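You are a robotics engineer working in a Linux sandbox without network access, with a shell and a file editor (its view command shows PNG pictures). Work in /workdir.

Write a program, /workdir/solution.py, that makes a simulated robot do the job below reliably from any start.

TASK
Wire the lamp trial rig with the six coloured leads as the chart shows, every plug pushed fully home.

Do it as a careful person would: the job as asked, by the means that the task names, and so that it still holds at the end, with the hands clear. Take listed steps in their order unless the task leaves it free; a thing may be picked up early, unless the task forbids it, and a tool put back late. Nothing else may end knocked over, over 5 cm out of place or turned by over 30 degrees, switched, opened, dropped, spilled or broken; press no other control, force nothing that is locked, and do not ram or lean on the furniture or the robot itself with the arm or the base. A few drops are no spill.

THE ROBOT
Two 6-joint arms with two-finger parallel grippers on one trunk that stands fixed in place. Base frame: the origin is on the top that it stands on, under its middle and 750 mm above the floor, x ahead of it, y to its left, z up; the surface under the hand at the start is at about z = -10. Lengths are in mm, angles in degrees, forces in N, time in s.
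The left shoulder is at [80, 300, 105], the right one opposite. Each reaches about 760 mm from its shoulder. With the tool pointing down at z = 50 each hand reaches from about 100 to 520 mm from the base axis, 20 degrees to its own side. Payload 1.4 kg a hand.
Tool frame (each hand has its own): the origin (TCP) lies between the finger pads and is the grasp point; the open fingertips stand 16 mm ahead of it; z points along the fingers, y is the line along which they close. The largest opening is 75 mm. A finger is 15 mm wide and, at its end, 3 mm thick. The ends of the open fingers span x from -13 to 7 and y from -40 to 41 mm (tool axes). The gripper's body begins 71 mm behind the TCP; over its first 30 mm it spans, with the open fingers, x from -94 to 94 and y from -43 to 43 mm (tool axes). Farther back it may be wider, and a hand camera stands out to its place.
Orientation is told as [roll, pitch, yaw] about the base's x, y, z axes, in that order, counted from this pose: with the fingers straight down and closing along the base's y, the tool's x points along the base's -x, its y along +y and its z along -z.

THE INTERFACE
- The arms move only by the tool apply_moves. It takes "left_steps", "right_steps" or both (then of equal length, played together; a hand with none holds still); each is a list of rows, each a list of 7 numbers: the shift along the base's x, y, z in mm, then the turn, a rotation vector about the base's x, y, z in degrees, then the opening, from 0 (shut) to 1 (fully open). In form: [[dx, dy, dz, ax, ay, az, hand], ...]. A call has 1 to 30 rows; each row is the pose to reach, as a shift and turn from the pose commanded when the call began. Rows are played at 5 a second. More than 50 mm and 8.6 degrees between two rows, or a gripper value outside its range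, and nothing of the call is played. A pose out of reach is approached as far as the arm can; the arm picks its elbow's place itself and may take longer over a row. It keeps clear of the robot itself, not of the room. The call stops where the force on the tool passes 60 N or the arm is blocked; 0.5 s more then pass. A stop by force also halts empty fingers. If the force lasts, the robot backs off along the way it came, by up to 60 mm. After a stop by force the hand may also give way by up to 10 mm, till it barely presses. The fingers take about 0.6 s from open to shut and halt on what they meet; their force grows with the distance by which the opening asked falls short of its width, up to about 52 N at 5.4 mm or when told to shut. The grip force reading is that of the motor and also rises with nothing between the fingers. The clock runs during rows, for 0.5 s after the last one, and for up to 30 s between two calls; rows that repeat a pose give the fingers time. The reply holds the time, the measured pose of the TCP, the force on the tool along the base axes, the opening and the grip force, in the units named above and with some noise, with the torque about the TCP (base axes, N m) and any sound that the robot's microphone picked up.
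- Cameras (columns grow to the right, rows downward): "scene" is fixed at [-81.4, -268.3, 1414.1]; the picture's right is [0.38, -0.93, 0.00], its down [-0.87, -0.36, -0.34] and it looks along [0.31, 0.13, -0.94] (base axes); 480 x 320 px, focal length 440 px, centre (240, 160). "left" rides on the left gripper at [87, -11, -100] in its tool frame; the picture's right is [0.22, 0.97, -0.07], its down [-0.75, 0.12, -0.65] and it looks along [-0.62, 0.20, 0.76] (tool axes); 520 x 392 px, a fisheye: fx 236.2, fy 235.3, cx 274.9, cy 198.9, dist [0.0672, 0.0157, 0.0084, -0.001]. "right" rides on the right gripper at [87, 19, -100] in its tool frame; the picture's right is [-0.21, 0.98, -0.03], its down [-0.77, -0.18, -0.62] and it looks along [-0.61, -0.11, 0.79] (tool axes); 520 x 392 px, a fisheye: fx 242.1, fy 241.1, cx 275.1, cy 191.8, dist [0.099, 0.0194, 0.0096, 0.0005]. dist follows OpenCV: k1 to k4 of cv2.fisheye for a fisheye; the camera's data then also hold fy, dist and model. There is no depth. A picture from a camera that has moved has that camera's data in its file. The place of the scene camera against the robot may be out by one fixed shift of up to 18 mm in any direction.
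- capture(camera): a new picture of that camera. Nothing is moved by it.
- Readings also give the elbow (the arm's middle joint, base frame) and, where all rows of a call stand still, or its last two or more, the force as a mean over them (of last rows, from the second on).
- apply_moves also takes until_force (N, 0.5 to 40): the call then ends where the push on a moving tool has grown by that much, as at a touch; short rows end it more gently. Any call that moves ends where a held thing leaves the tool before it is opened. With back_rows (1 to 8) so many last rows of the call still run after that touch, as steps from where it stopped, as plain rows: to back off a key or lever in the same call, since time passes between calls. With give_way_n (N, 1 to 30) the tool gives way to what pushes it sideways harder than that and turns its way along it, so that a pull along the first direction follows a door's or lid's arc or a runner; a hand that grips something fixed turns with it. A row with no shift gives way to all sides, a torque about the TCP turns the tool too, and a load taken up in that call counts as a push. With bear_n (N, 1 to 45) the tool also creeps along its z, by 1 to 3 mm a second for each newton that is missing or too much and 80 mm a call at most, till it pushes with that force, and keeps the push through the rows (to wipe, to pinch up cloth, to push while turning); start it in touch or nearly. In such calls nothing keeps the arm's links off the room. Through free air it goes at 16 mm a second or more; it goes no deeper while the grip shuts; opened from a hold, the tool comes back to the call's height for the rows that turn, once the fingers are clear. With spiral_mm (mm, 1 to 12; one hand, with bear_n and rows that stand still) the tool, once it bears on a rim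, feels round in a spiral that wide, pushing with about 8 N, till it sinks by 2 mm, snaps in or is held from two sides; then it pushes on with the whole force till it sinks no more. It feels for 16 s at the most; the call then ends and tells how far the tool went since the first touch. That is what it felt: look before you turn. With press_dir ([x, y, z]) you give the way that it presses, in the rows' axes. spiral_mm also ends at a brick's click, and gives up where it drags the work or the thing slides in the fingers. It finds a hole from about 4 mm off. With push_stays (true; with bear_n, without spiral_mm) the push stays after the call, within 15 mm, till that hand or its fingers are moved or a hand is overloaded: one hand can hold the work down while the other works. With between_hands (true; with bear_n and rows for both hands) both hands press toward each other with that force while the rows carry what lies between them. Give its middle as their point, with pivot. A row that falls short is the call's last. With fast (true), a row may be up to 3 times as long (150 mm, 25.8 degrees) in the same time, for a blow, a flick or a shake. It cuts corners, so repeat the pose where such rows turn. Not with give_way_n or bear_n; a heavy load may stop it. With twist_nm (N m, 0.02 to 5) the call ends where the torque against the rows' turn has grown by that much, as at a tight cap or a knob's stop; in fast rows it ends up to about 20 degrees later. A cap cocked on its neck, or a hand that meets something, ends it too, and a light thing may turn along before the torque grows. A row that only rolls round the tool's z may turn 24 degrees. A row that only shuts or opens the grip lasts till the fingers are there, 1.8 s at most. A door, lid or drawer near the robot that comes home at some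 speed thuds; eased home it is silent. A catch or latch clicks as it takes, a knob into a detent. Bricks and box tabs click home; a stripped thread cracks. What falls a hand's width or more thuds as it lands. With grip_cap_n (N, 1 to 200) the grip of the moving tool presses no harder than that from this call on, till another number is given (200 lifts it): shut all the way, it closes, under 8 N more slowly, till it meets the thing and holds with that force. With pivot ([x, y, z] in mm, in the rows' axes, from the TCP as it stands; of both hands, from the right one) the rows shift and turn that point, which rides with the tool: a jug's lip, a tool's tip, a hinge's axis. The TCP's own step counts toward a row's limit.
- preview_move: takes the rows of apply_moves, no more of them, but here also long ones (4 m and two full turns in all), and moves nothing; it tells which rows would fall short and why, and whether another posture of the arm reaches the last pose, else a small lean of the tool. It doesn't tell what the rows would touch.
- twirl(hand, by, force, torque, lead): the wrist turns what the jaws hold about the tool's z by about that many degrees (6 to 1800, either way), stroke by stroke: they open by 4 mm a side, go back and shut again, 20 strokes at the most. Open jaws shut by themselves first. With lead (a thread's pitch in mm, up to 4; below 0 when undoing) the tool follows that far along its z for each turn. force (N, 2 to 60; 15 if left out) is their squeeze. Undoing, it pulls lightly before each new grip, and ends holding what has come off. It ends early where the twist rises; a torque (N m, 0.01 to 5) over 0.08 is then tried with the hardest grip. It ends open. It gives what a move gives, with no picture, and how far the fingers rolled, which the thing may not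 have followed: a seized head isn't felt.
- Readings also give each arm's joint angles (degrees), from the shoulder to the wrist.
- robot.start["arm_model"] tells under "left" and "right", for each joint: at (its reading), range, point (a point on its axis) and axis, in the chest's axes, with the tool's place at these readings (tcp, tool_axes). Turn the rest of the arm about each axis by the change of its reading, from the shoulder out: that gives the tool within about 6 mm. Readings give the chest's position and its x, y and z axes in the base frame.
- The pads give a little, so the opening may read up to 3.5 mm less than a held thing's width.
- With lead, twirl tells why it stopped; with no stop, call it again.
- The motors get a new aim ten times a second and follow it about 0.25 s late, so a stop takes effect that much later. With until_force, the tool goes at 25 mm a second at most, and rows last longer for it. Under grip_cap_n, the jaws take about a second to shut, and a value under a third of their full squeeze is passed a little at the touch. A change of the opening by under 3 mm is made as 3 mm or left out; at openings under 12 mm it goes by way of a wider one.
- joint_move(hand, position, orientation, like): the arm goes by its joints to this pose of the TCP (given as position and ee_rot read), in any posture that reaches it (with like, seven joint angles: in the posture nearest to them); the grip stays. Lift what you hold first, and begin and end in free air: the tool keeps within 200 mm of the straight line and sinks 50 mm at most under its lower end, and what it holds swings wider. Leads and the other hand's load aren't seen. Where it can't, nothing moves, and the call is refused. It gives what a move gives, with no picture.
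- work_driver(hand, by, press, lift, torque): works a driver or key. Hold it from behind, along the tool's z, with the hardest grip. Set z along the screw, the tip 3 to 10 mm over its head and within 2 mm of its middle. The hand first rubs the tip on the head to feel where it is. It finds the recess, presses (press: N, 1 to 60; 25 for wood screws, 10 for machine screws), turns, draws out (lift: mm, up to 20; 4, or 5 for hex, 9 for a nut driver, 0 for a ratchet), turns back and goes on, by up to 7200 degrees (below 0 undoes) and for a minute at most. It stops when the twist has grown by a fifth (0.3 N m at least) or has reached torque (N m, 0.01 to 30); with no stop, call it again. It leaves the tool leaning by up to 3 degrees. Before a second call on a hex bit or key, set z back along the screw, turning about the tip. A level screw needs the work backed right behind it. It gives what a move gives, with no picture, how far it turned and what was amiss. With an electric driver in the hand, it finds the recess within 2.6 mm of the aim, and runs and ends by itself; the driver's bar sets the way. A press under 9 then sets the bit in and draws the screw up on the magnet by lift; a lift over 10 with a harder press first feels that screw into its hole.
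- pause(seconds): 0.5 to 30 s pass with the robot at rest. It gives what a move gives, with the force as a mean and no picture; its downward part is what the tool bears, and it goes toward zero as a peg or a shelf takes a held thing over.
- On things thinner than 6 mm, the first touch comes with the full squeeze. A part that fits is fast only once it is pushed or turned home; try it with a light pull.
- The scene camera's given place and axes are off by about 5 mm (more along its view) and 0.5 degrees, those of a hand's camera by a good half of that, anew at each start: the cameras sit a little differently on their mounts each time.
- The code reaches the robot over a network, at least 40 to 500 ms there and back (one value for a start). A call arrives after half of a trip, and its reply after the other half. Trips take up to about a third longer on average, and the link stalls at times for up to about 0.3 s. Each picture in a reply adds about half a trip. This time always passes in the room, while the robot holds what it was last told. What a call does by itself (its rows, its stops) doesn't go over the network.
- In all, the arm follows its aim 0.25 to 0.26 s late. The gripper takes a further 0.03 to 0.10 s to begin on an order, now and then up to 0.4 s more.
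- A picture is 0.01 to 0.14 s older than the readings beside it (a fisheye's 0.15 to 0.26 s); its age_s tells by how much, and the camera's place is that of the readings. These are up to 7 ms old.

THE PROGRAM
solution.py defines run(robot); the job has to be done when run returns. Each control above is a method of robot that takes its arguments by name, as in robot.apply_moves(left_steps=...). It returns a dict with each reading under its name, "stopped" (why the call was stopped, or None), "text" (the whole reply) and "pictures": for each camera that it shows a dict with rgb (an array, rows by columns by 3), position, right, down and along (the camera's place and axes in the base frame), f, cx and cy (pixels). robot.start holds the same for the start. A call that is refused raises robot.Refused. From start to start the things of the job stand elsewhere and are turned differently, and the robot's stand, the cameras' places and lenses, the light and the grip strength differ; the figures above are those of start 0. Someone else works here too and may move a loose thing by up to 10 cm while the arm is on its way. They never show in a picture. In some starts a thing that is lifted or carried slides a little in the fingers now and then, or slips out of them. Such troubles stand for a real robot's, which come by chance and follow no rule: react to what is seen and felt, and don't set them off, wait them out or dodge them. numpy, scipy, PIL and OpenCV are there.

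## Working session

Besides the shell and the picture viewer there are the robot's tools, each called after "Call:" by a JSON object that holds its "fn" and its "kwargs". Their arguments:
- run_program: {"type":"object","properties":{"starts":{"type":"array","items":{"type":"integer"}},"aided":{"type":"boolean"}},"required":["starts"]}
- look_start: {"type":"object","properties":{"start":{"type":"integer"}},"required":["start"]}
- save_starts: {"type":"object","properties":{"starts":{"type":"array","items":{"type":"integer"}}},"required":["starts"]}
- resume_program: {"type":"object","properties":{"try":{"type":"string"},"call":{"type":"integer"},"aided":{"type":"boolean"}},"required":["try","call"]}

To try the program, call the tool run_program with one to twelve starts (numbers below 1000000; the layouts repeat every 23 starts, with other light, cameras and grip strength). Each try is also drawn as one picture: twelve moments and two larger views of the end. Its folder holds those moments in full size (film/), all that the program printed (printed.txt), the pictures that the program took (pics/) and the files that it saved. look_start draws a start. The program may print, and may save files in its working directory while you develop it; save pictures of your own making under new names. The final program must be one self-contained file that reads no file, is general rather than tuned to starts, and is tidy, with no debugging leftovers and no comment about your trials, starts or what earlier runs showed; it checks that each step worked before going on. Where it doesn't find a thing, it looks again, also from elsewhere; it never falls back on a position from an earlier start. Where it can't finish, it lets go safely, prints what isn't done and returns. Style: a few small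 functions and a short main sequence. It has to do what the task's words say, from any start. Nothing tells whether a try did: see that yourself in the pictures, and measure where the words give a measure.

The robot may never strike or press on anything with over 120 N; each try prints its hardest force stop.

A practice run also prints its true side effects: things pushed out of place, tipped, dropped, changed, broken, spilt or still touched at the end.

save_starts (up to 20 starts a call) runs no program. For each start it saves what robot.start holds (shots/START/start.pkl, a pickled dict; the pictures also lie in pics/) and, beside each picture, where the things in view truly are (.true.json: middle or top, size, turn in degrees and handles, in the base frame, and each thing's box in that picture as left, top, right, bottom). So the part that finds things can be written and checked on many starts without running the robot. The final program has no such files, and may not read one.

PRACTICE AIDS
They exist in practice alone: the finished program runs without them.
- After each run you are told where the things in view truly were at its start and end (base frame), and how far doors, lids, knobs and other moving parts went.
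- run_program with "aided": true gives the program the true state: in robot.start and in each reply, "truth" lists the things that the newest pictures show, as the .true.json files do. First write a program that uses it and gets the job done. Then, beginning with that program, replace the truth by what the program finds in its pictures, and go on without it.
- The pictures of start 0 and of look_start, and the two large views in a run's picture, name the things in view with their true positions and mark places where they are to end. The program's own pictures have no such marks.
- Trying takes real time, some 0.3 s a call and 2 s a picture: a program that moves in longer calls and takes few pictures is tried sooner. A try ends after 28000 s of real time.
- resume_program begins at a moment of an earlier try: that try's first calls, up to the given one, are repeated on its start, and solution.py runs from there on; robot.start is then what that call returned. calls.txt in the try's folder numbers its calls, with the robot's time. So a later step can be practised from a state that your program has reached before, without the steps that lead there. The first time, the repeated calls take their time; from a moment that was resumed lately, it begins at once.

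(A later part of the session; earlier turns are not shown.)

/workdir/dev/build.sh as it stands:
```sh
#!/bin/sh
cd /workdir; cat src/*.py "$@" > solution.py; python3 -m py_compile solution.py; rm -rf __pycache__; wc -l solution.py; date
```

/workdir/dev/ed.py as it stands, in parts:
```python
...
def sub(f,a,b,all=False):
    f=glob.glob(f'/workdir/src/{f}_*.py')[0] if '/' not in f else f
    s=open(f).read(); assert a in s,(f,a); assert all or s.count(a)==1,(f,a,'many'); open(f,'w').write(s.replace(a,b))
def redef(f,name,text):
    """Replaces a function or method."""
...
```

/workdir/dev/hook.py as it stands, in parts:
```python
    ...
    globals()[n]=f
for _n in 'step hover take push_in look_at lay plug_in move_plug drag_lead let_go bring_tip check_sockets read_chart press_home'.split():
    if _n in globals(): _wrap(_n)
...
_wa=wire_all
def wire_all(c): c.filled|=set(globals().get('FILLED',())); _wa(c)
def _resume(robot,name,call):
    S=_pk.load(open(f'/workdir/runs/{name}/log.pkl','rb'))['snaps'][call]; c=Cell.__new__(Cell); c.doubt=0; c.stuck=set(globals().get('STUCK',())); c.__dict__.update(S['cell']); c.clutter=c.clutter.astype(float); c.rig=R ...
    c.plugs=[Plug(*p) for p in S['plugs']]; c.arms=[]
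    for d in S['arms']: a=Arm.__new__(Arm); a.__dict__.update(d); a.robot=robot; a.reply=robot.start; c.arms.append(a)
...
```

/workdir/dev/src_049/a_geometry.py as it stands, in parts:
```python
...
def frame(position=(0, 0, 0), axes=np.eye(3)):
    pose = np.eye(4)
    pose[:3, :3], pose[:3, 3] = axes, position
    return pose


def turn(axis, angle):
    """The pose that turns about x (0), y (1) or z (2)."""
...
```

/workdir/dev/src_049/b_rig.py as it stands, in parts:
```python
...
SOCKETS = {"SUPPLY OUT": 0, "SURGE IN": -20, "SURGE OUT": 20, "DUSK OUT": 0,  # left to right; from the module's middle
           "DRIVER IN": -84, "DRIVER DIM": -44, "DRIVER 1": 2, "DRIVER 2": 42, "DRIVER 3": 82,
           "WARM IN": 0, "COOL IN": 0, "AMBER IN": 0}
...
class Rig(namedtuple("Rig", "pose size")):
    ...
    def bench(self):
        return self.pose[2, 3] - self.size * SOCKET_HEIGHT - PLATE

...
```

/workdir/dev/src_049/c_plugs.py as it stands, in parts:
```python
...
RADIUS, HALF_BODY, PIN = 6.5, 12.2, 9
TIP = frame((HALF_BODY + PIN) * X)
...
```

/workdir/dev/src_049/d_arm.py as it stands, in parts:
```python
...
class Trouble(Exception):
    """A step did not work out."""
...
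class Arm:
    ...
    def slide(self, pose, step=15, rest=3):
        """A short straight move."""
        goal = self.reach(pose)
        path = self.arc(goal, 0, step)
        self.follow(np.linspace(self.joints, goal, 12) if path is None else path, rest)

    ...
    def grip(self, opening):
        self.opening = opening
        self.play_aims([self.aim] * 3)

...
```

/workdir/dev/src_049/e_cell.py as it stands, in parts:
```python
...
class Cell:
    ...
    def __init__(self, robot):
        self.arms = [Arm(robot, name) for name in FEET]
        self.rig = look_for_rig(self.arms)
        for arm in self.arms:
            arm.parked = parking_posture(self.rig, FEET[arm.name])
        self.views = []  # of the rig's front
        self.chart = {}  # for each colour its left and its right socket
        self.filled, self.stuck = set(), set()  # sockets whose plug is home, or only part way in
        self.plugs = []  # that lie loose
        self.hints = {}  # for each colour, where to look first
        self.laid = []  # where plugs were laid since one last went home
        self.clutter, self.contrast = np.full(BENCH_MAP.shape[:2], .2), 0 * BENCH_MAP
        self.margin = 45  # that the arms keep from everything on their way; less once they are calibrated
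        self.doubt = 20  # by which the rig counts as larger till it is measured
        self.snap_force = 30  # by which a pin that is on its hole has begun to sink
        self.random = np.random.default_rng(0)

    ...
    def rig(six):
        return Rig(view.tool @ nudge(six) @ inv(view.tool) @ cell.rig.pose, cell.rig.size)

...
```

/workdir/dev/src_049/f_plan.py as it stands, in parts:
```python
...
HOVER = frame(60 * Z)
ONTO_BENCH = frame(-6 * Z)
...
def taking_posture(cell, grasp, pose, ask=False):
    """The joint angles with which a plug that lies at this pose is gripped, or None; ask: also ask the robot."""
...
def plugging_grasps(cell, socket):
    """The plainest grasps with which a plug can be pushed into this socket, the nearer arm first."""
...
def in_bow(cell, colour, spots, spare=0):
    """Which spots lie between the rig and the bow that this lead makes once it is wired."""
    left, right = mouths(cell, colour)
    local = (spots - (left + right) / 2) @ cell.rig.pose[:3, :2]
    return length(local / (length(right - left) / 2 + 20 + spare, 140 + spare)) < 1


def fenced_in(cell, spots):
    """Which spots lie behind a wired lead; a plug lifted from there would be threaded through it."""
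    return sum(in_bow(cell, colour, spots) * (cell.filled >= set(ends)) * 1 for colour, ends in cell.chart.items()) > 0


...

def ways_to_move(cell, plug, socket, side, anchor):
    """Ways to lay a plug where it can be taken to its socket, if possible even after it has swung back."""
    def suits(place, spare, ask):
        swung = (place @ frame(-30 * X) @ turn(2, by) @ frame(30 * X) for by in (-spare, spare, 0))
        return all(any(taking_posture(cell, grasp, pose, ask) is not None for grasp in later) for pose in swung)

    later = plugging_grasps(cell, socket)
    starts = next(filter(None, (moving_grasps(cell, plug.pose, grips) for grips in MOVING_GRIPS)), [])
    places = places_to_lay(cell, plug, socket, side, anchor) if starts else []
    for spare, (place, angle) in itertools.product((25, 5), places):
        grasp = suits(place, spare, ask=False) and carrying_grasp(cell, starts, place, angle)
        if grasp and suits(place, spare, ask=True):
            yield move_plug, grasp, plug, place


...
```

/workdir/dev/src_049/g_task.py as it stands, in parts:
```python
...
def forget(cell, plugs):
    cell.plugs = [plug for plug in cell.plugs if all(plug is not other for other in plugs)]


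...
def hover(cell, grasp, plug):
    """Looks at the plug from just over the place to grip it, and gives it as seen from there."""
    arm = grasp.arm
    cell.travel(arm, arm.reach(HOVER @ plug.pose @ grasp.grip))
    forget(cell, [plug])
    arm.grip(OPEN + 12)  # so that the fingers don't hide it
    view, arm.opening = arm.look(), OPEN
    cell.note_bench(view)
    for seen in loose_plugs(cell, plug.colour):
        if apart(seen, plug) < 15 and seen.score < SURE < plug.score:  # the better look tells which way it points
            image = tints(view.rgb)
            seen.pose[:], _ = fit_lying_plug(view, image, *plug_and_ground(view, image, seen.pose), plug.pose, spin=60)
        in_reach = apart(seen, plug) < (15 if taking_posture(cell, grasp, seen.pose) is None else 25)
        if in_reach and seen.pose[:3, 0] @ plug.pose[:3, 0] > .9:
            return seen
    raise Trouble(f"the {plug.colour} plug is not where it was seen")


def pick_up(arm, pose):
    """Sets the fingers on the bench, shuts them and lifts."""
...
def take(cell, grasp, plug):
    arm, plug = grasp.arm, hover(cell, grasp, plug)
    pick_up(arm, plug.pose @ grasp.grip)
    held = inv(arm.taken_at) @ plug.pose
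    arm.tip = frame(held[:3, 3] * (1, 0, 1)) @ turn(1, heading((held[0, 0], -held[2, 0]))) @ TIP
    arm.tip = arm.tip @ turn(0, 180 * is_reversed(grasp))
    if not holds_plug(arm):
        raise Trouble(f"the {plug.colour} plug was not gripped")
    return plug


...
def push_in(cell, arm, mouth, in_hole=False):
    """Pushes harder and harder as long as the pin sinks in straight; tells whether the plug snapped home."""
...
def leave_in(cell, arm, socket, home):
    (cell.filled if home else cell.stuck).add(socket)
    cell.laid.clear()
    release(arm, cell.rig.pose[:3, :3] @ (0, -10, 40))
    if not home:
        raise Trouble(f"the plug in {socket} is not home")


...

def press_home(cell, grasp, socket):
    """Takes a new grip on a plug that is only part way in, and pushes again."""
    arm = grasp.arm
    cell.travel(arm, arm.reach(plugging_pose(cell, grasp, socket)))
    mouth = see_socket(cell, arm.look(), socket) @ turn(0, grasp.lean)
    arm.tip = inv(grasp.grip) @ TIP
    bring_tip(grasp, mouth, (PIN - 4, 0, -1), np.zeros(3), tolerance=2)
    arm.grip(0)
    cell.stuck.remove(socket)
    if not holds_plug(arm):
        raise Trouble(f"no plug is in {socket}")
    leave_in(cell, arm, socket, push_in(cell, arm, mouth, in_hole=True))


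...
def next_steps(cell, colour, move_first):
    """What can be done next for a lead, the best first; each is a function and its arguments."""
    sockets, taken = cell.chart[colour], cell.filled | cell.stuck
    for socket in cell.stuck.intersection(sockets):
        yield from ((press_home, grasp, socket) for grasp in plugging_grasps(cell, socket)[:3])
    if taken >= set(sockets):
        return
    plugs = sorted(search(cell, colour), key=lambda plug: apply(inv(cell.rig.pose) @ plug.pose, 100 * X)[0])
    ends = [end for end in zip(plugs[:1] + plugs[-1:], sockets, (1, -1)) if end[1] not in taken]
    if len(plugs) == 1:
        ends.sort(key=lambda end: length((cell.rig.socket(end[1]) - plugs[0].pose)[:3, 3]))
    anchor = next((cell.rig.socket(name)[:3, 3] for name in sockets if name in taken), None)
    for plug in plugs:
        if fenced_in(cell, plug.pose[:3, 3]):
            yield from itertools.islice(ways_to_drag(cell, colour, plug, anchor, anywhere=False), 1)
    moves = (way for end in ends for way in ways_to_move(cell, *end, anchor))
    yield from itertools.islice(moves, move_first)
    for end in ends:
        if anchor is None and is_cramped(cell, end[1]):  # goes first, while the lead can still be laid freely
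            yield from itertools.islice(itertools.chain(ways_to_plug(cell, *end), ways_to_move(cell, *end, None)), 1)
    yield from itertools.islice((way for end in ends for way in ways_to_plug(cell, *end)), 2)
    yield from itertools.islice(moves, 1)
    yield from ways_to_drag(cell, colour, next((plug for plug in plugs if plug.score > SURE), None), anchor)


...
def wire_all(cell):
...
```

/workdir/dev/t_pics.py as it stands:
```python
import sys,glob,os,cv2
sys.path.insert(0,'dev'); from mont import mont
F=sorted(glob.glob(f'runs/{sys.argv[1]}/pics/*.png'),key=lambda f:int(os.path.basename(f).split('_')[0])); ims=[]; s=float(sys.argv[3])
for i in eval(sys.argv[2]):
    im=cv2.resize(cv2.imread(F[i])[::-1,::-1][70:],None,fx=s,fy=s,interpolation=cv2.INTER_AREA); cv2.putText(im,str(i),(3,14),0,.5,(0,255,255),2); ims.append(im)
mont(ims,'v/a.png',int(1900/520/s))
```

View /workdir/v/a.png

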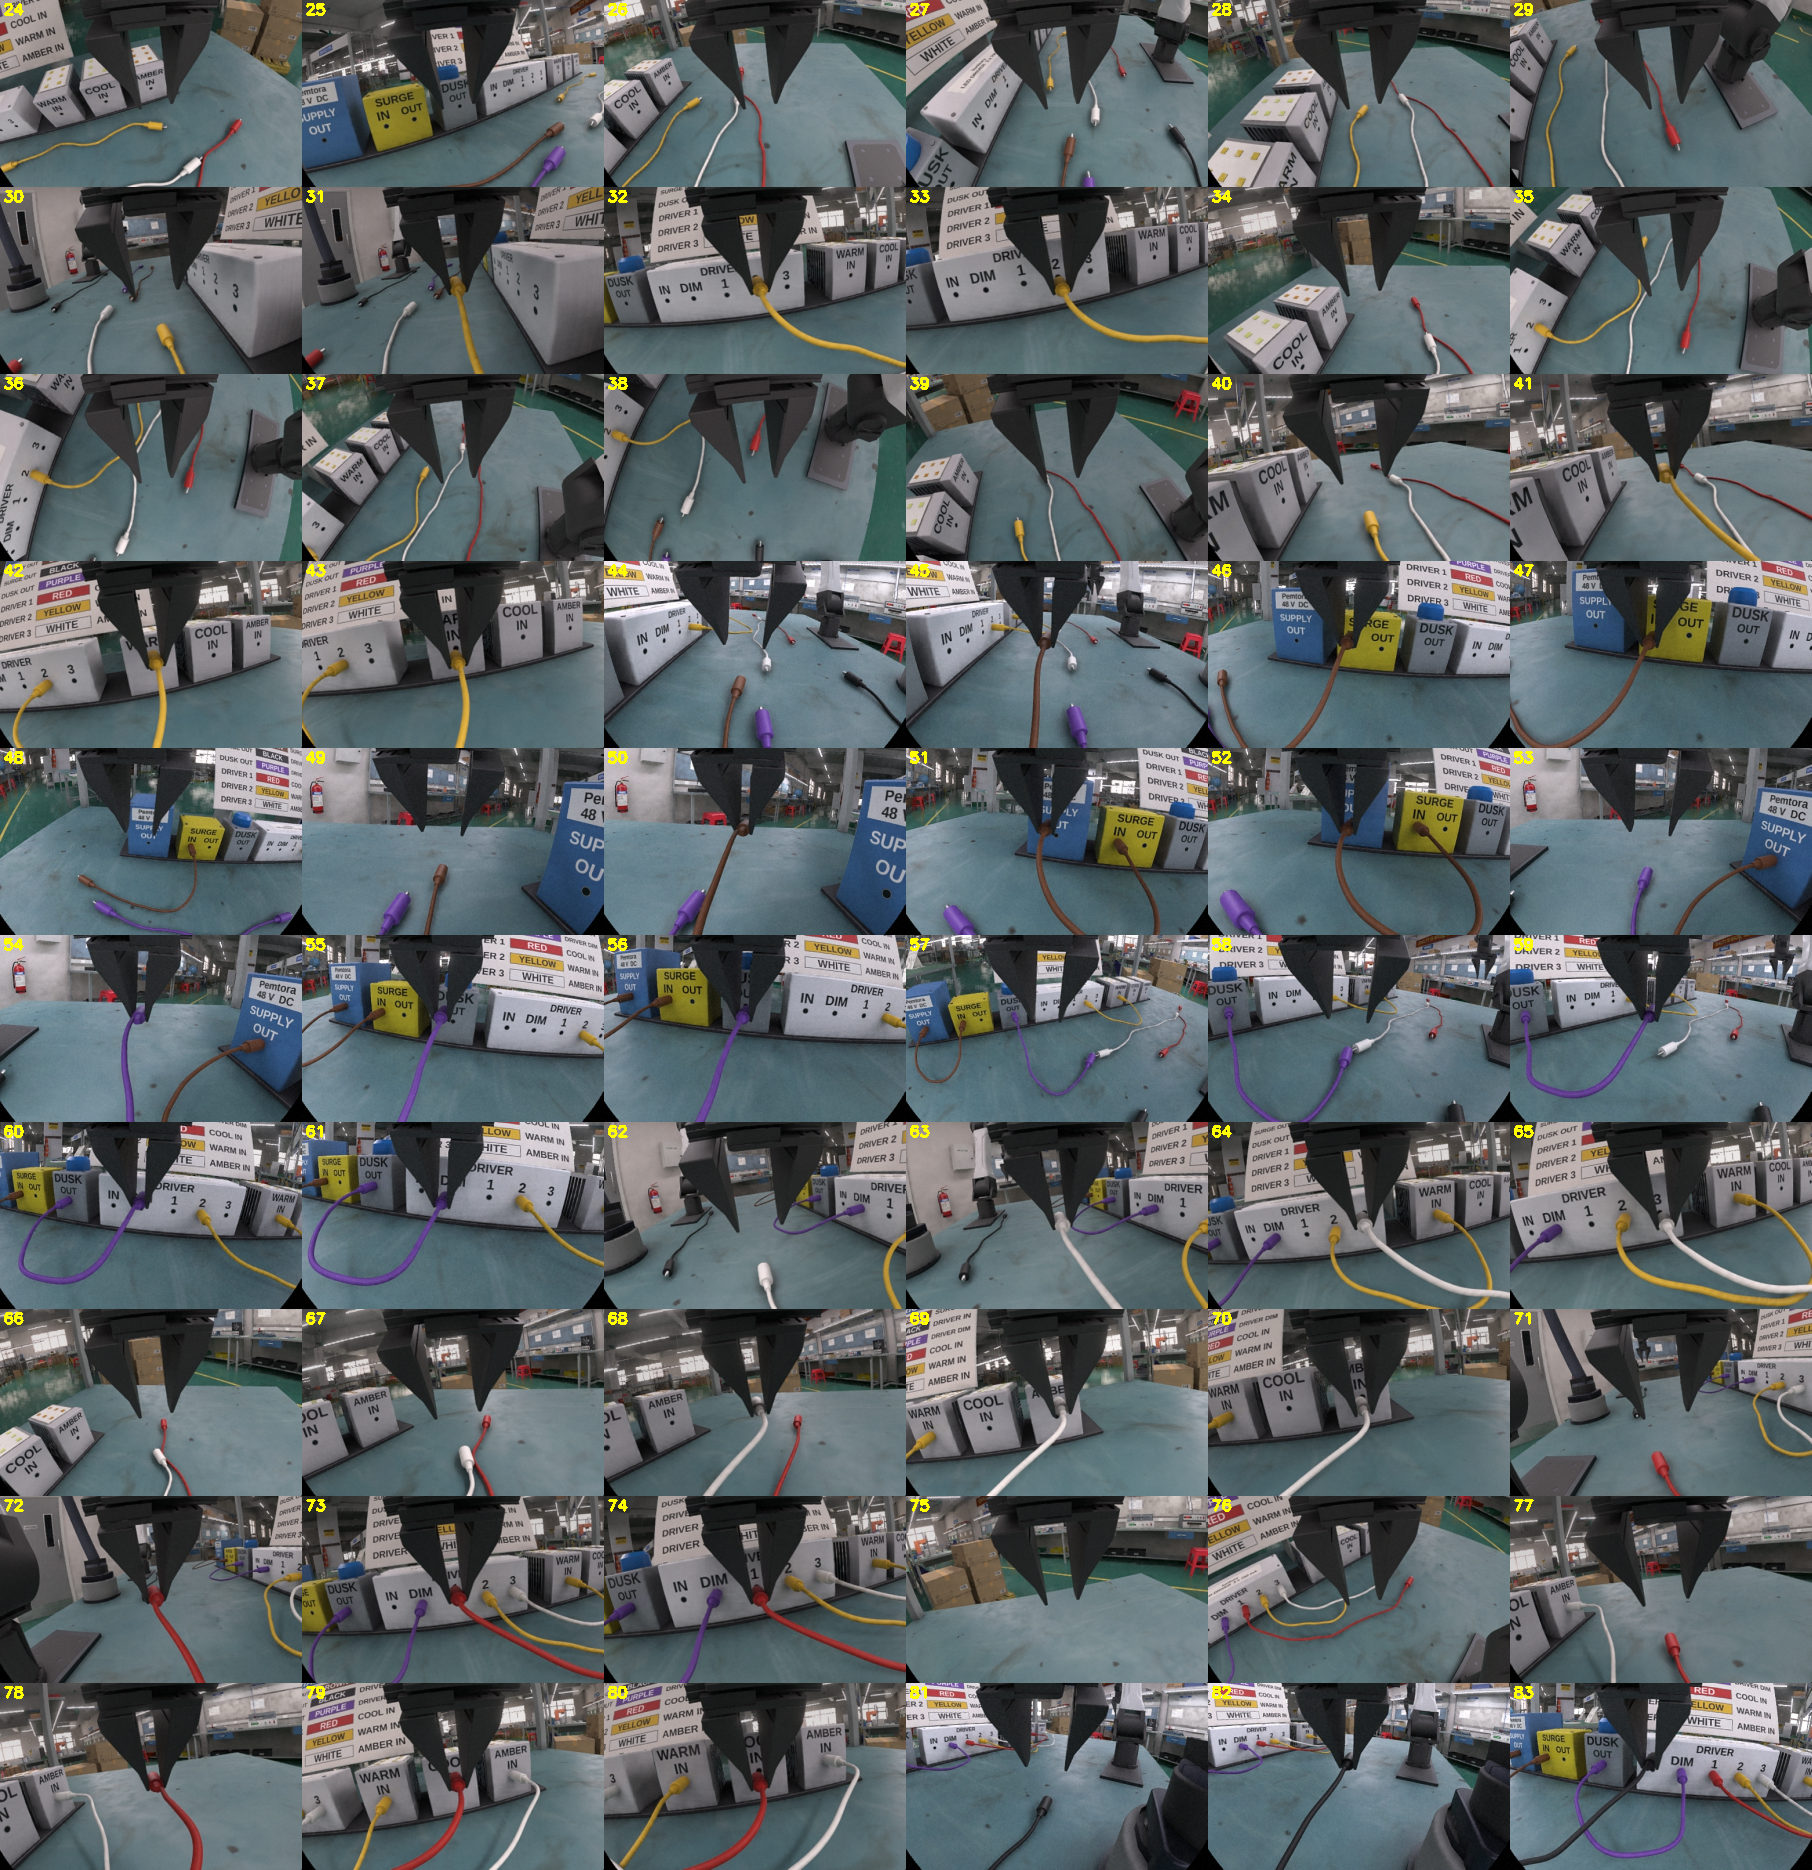

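```bash
cd /workdir; python3 dev/t_pics.py 049_start7030 'range(85,103)' 1.0; grep -n capture runs/049_start7030/calls.txt | sed -n '87,104p' | cut -d: -f2 | tr '\n' ';'; grep -n "def push" -A22 src/d_arm.py
```

```text
513 689.5 s capture;517 692.6 s capture;545 724.3 s capture;571 738.1 s capture;584 755.0 s capture;588 758.6 s capture;595 765.5 s capture;600 772.6 s capture;603 775.4 s capture;606 781.7 s capture;626 813.7 s capture;644 839.7 s capture;662 865.9 s capture;680 891.9 s capture;699 927.5 s capture;702 932.8 s capture;709 945.5 s capture;714 950.4 s capture;209:    def push(self, rest, force):
210-        """Pushes for a moment with the held plug's tip, then aims at rest again."""
211-        self.play_aims([rest + levers(self.joints, self.tip[:3, 3]) @ force / STIFFNESS] * 3 + [rest] * 3, pace=2)
212-
213-    def grip(self, opening):
214-        self.opening = opening
215-        self.play_aims([self.aim] * 3)
216-
217-    def is_off_aim(self):
218-        """Whether the arm, at rest in free air, is farther from its supposed aim than friction explains."""
219-        return np.any(abs(self.aim - self.joints) > 2.5 * friction(self.joints))
220-
221-    def renew_aim(self):
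222-        """Rows count from the last aim; a move by joints to about where the arm stands makes that known."""
223-        joints = np.clip(self.joints, LOWEST, HIGHEST)
224-        tool = frame(FEET[self.name]) @ links(joints)[-1] @ turn(1, 180)
225-        angles = Rotation.from_matrix(tool[:3, :3]).as_euler("xyz", degrees=True)
226-        self.reply = self.call("joint_move", hand=self.name, position=tool[:3, 3].tolist(), orientation=angles.tolist())
227-        self.aim, self.aim_is_known = joints, True
228-        self.note(self.read_pose())
229-
230-
```

View /workdir/v/a.png

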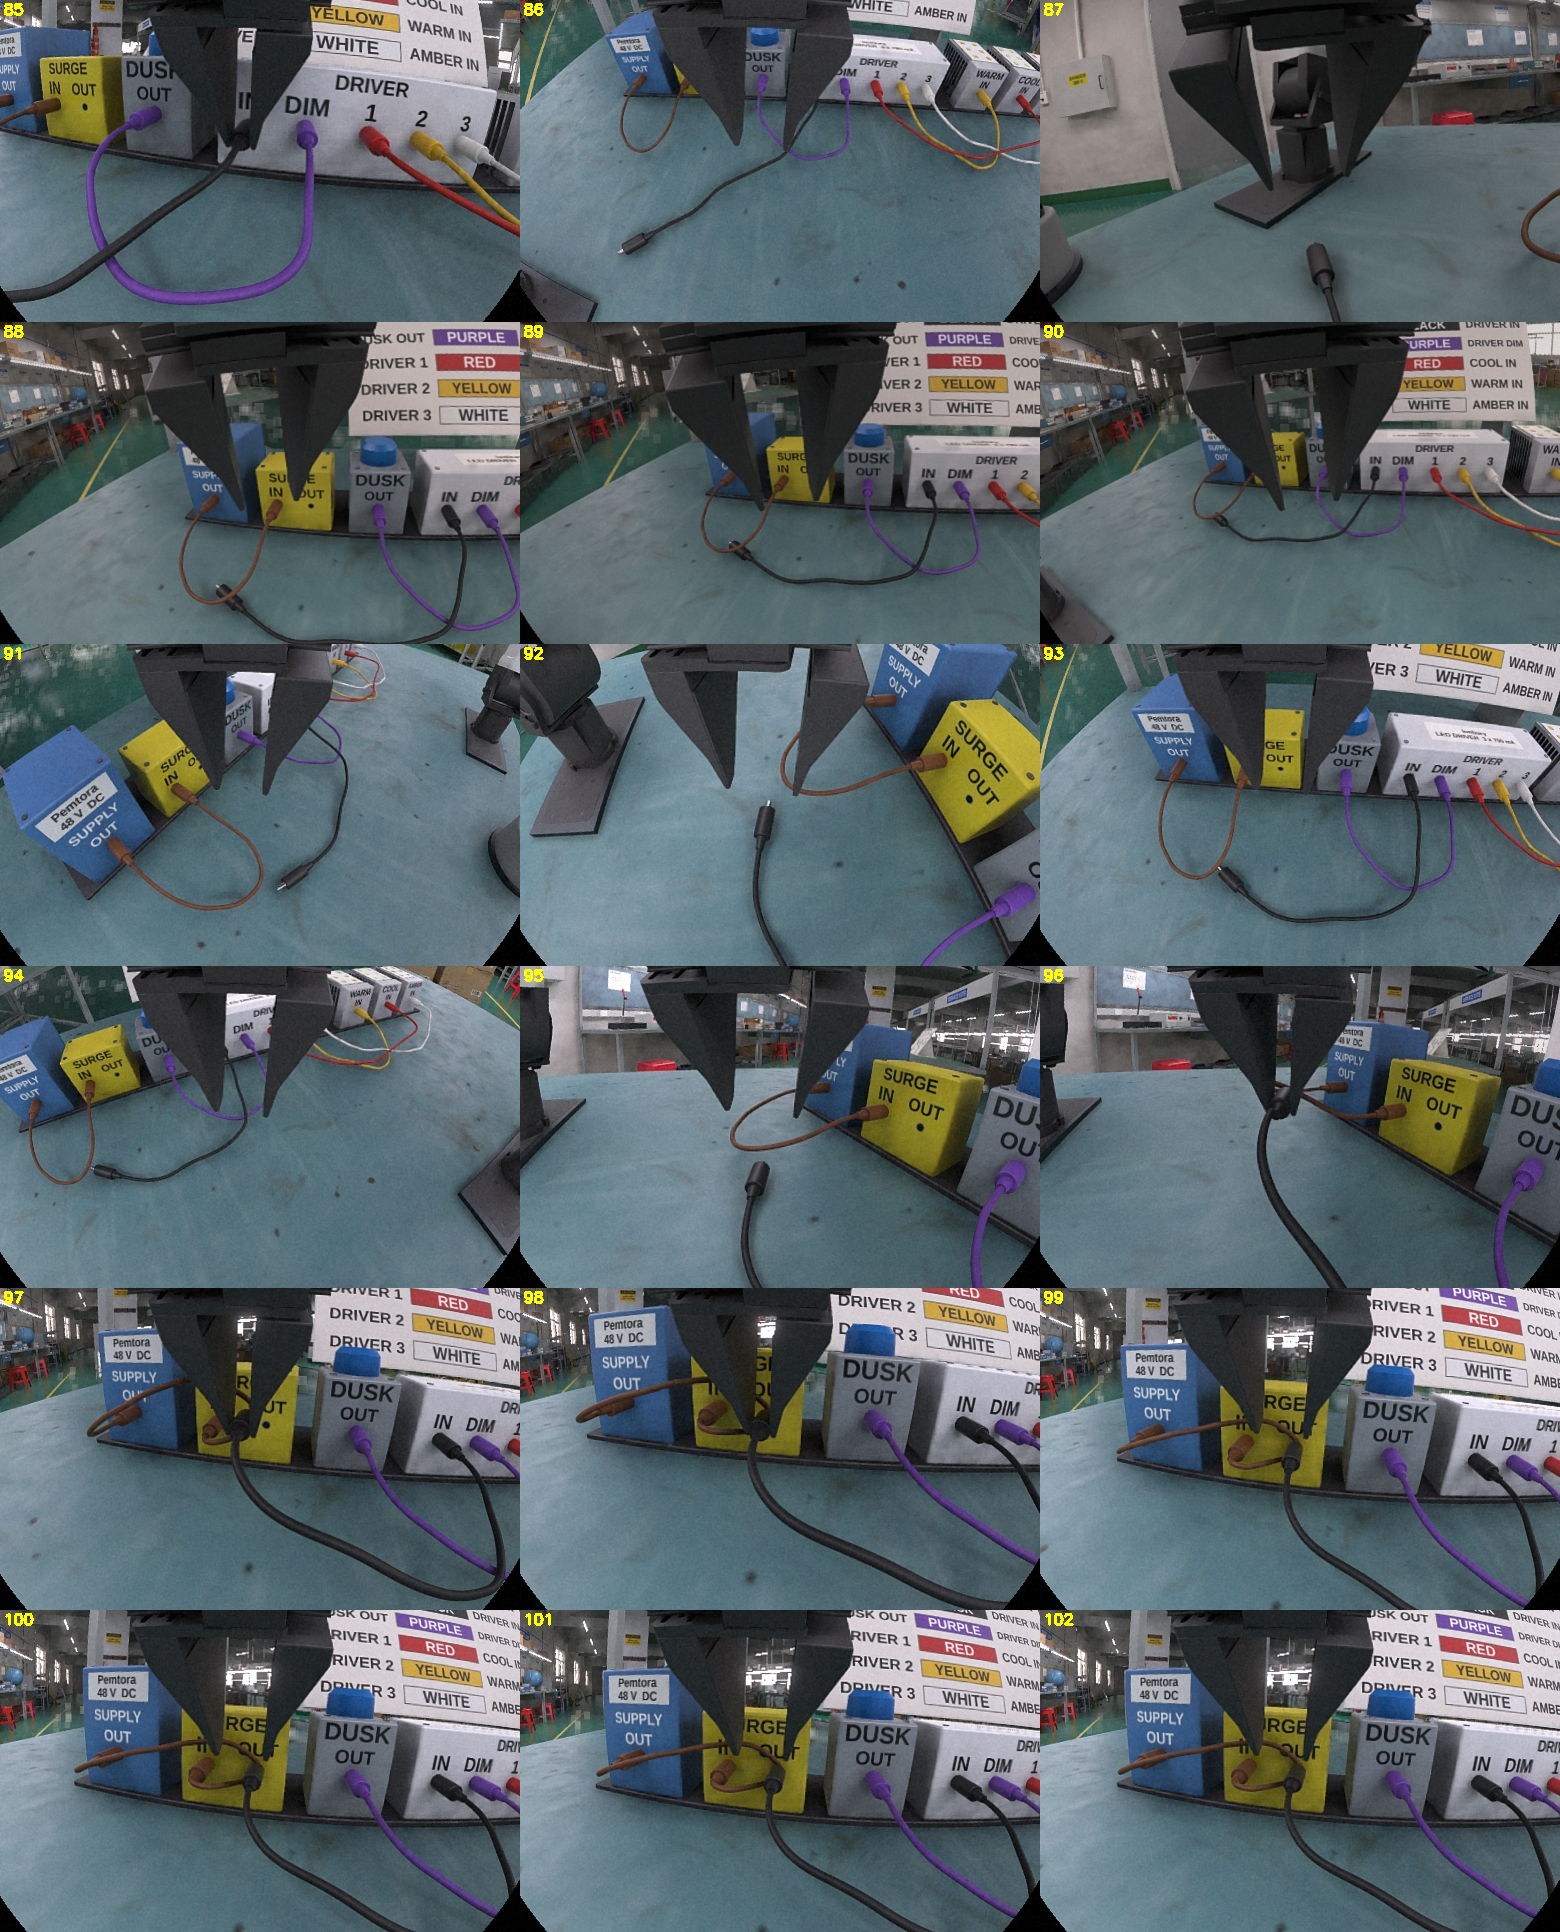

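```bash
cd /workdir && python3 - <<'E'
import sys; sys.path.insert(0,'dev')
from ed import *
if 'cell.sources' not in open('src/g_task.py').read():
    sub('e','''        self.plugs = []  # that lie loose
''','''        self.sources = {}  # for each socket, where its plug was picked up
        self.plugs = []  # that lie loose
''')
    redef('f','fenced_in','''def fenced_in(cell, spots, spare=0):
    """Which spots lie behind a wired lead; a plug lifted from there would be threaded through it."""
    return np.any([in_bow(cell, colour, spots, spare) & (cell.filled >= set(ends))
                   for colour, ends in cell.chart.items()], 0)
''')
    redef('g','pick_up','''def pick_up(arm, pose, back=None):
    """Sets the fingers on the bench, shuts them and lifts; back is a shift to make while still low."""
    arm.slide(frame(10 * Z) @ pose, rest=0)
    arm.slide(ONTO_BENCH @ pose, step=5, rest=2)
    arm.grip(0)
    arm.taken_at = arm.pose()
    if back is not None:
        pose = frame(back) @ pose
        arm.slide(frame(6 * Z) @ pose, step=8, rest=0)
    arm.slide(HOVER @ pose, rest=0)


def way_back(cell, grasp, plug):
    """The shift that draws a pin away from a wired lead, which it would otherwise lift, or None."""
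    if fenced_in(cell, (plug.pose @ TIP)[:3, 3], spare=35):
        for back in np.outer((-30, -20, -10), plug.pose[:3, 0]):
            if taking_posture(cell, grasp, frame(back) @ plug.pose, ask=True) is not None:
                return back
''')
    sub('g','pick_up(arm, plug.pose @ grasp.grip)','pick_up(arm, plug.pose @ grasp.grip, way_back(cell, grasp, plug))')
    sub('g','''            forget(cell, [plug])
            return leave_in''','''            forget(cell, [plug])
            cell.sources[socket] = plug.pose
            return leave_in''')
    sub('g','''def press_home(cell, grasp, socket):
    """Takes a new grip on a plug that is only part way in, and pushes again."""''','''def press_home(cell, grasp, socket, last_time=False):
    """Takes a new grip on a plug that is only part way in, and pushes; after the last time it keeps hold of it."""''')
    sub('g','''    leave_in(cell, arm, socket, push_in(cell, arm, mouth, in_hole=True))
''','''    home = push_in(cell, arm, mouth, in_hole=True)
    if last_time and not home:
        arm.taken_at = cell.sources[socket] @ grasp.grip
        raise Trouble(f"something blocks the plug in {socket}, so it is taken out")
    leave_in(cell, arm, socket, home)
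''')
    sub('g','''        yield from ((press_home, grasp, socket) for grasp in plugging_grasps(cell, socket)[:3])
''','''        yield from ways_to_press(cell, socket)
''')
    sub('f','''def ways_to_move(''','''def ways_to_press(cell, socket):
    """Ways to push a stuck plug home; after two, those with which it can also be laid back."""
    grasps = plugging_grasps(cell, socket)
    yield from ((press_home, grasp, socket) for grasp in grasps[:2])
    for grasp in grasps:
        if socket in cell.sources and taking_posture(cell, grasp, cell.sources[socket]) is not None:
            yield press_home, grasp, socket, True


def ways_to_move(''')
h=open('dev/hook.py').read()
if 'SOURCES' not in h:
    h=h.replace("def wire_all(c): c.filled|=set(globals().get('FILLED',())); _wa(c)","def wire_all(c):\n    c.filled|=set(globals().get('FILLED',())); c.__dict__.setdefault('sources',{})\n    for k,(x,y,a) in globals().get('SOURCES',{}).items(): c.stuck.add(k); c.sources[k]=frame((x,y,c.rig.bench()+RADIUS))@turn(2,a)\n    _wa(c)")
    h=h.replace("read_chart press_home'","read_chart press_home way_back'")
    open('dev/hook.py','w').write(h)
E
awk 'length>120' src/*.py; grep -B1 -A3 "plan press_home" runs/0{38,4}*/dev.txt | grep "== step" | awk '{print $NF}' | sort | uniq -c; sed -n '578,607p' runs/049_start7030/calls.txt | awk '{printf "%s %s; ",$1,substr($4,1,5)}'; ls runs/049_start7035/pics | wc -l;  python3 dev/t_pics.py 049_start7035 'range(38,86)' .58
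```

```text
      5 1]
      1 2]
      1 3]
578 apply; 579 apply; 580 apply; 581 previ; 582 previ; 583 apply; 584 captu; 585 previ; 586 previ; 587 apply; 588 captu; 589 previ; 590 previ; 591 previ; 592 previ; 593 apply; 594 apply; 595 captu; 596 apply; 597 apply; 598 apply; 599 apply; 600 captu; 601 previ; 602 apply; 603 captu; 604 apply; 605 apply; 606 captu; 607 apply; 572
```

View /workdir/v/a.png

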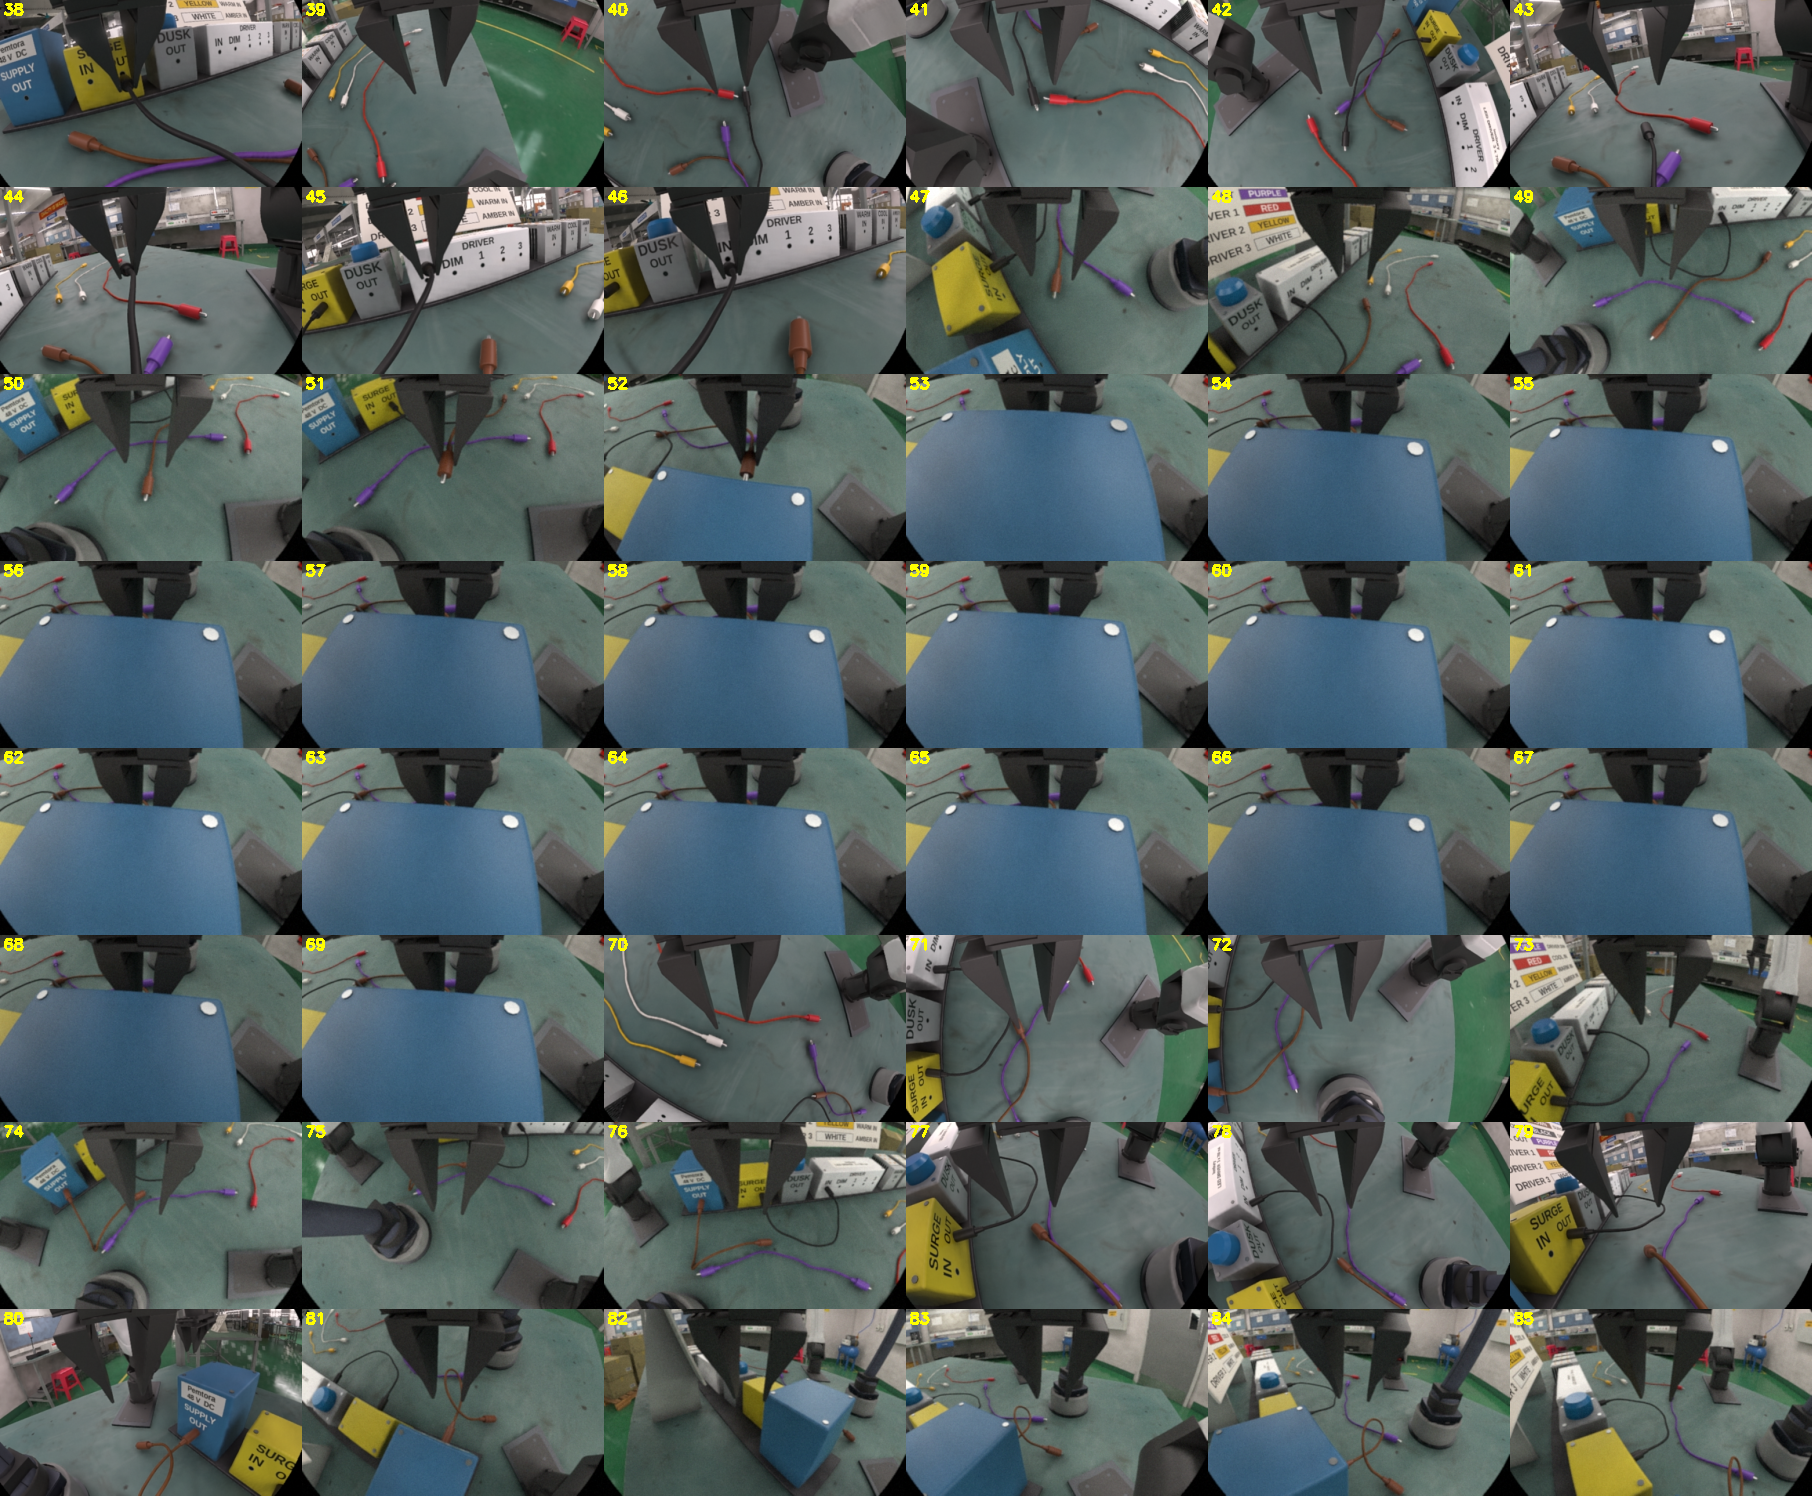

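```bash
cd /workdir && cat > /tmp/r.py <<'E'
FILLED=[s for s in SOCKETS if s!='SURGE OUT']
E
dev/build.sh /tmp/r.py dev/hook.py
```

```text
1706 solution.py
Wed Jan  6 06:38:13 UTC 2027
```

Call:
{"fn": "resume_program", "kwargs": {"try": "049_start7030", "call": 583}}

```text
start 7030: the program ran to its end; ended at 1098 s after 209 calls; force stops 0; side effects: none; picture: runs/050_start7030/film.png
truly, at the start (base frame, mm): brown rig lead middle [317.0, 129.0, -3.0]; brown lead plug middle [329.0, 274.0, 1.0], turned -175.0 degrees; brown lead plug middle [307.0, -16.0, 1.0], turned -3.0 degrees; black rig lead middle [129.0, 112.0, -3.0]; black lead plug middle [130.0, 269.0, 1.0], turned 4.0 degrees; black lead plug middle [136.0, -43.0, 1.0], turned -163.0 degrees; purple rig lead middle [260.0, 182.0, -3.0]; purple lead plug middle [276.0, 327.0, 1.0], turned 162.0 degrees; purple lead plug middle [277.0, 38.0, 1.0], turned 8.0 degrees; red rig lead middle [244.0, -410.0, -3.0]; red lead plug middle [204.0, -213.0, 1.0], turned 6.0 degrees; red lead plug middle [324.0, -595.0, 1.0], turned -159.0 degrees; yellow rig lead middle [391.0, -302.0, -3.0]; yellow lead plug middle [367.0, -148.0, 1.0], turned -167.0 degrees; yellow lead plug middle [384.0, -453.0, 1.0], turned -26.0 degrees; white rig lead middle [290.0, -281.0, -3.0]
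truly, at the end (base frame, mm): brown rig lead middle [325.0, 229.0, 25.0]; brown lead plug middle [401.0, 282.0, 37.0], turned -87.0 degrees; brown lead plug middle [405.0, 193.0, 37.0], turned 94.0 degrees; black rig lead middle [333.0, 65.0, 29.0]; black lead plug middle [406.0, 151.0, 38.0], turned -88.0 degrees; black lead plug middle [414.0, -4.0, 37.0], turned -90.0 degrees; purple rig lead middle [338.0, 6.0, 25.0]; purple lead plug middle [410.0, 74.0, 37.0], turned -71.0 degrees; purple lead plug middle [415.0, -45.0, 37.0], turned -88.0 degrees; red rig lead middle [346.0, -243.0, 28.0]; red lead plug middle [418.0, -93.0, 37.0], turned -87.0 degrees; red lead plug middle [431.0, -375.0, 38.0], turned -87.0 degrees; yellow rig lead middle [348.0, -219.0, 20.0]; yellow lead plug middle [420.0, -134.0, 37.0], turned 90.0 degrees; yellow lead plug middle [426.0, -283.0, 37.0], turned -89.0 degrees; white rig lead middle [351.0, -325.0, 22.0]
All twelve plugs are home.
```

```bash
cd /workdir && grep "plan\|way_back\|push_in\|TROUBLE" runs/050_start7030/dev.txt | cut -c1-130; p=$(grep "plan plug_in" runs/050_start7030/dev.txt | head -1 | sed -E 's/.*black\(([-0-9]+),([-0-9]+),[-0-9]+\|([-0-9]+)\).*/\1,\2,\3/'); echo "SOURCES={'SURGE OUT':($p)}" >> /tmp/r.py; cat /tmp/r.py; dev/build.sh /tmp/r.py dev/hook.py
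```

```text
 172    0 v51 plan plug_in black(282,184,2|61) 0.90 left(t36,l0) SURGE OUT
 179 1051 v52 way_back  [-14.5 -26.2  -0. ]
 195 1078 v55 push_in True
FILLED=[s for s in SOCKETS if s!='SURGE OUT']
SOURCES={'SURGE OUT':(282,184,61)}
1707 solution.py
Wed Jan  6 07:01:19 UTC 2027
```

Call:
{"fn": "resume_program", "kwargs": {"try": "049_start7030", "call": 625}}

```text
start 7030: the program ran to its end; ended at 1374 s after 403 calls; force stops 0; side effects: none; picture: runs/051_start7030/film.png
truly, at the start (base frame, mm): brown rig lead middle [317.0, 129.0, -3.0]; brown lead plug middle [329.0, 274.0, 1.0], turned -175.0 degrees; brown lead plug middle [307.0, -16.0, 1.0], turned -3.0 degrees; black rig lead middle [129.0, 112.0, -3.0]; black lead plug middle [130.0, 269.0, 1.0], turned 4.0 degrees; black lead plug middle [136.0, -43.0, 1.0], turned -163.0 degrees; purple rig lead middle [260.0, 182.0, -3.0]; purple lead plug middle [276.0, 327.0, 1.0], turned 162.0 degrees; purple lead plug middle [277.0, 38.0, 1.0], turned 8.0 degrees; red rig lead middle [244.0, -410.0, -3.0]; red lead plug middle [204.0, -213.0, 1.0], turned 6.0 degrees; red lead plug middle [324.0, -595.0, 1.0], turned -159.0 degrees; yellow rig lead middle [391.0, -302.0, -3.0]; yellow lead plug middle [367.0, -148.0, 1.0], turned -167.0 degrees; yellow lead plug middle [384.0, -453.0, 1.0], turned -26.0 degrees; white rig lead middle [290.0, -281.0, -3.0]
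truly, at the end (base frame, mm): brown rig lead middle [382.0, 208.0, 49.0]; brown lead plug middle [401.0, 282.0, 37.0], turned -86.0 degrees; brown lead plug middle [404.0, 192.0, 37.0], turned 99.0 degrees; black rig lead middle [332.0, 63.0, 25.0]; black lead plug middle [404.0, 150.0, 37.0], turned -83.0 degrees; black lead plug middle [414.0, -4.0, 37.0], turned -93.0 degrees; purple rig lead middle [338.0, 6.0, 24.0]; purple lead plug middle [410.0, 74.0, 37.0], turned -69.0 degrees; purple lead plug middle [415.0, -45.0, 37.0], turned -89.0 degrees; red rig lead middle [346.0, -243.0, 28.0]; red lead plug middle [418.0, -93.0, 37.0], turned -87.0 degrees; red lead plug middle [431.0, -375.0, 38.0], turned -87.0 degrees; yellow rig lead middle [348.0, -219.0, 20.0]; yellow lead plug middle [420.0, -134.0, 37.0], turned 90.0 degrees; yellow lead plug middle [426.0, -283.0, 37.0], turned -89.0 degrees; white rig lead middle [351.0, -325.0, 22.0]
black lead: the plug in SURGE OUT is not home
black lead: the plug in SURGE OUT is not home
black lead: the plug in SURGE OUT is not home
black lead: something blocks the plug in SURGE OUT, so it is taken out
All twelve plugs are home.
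```

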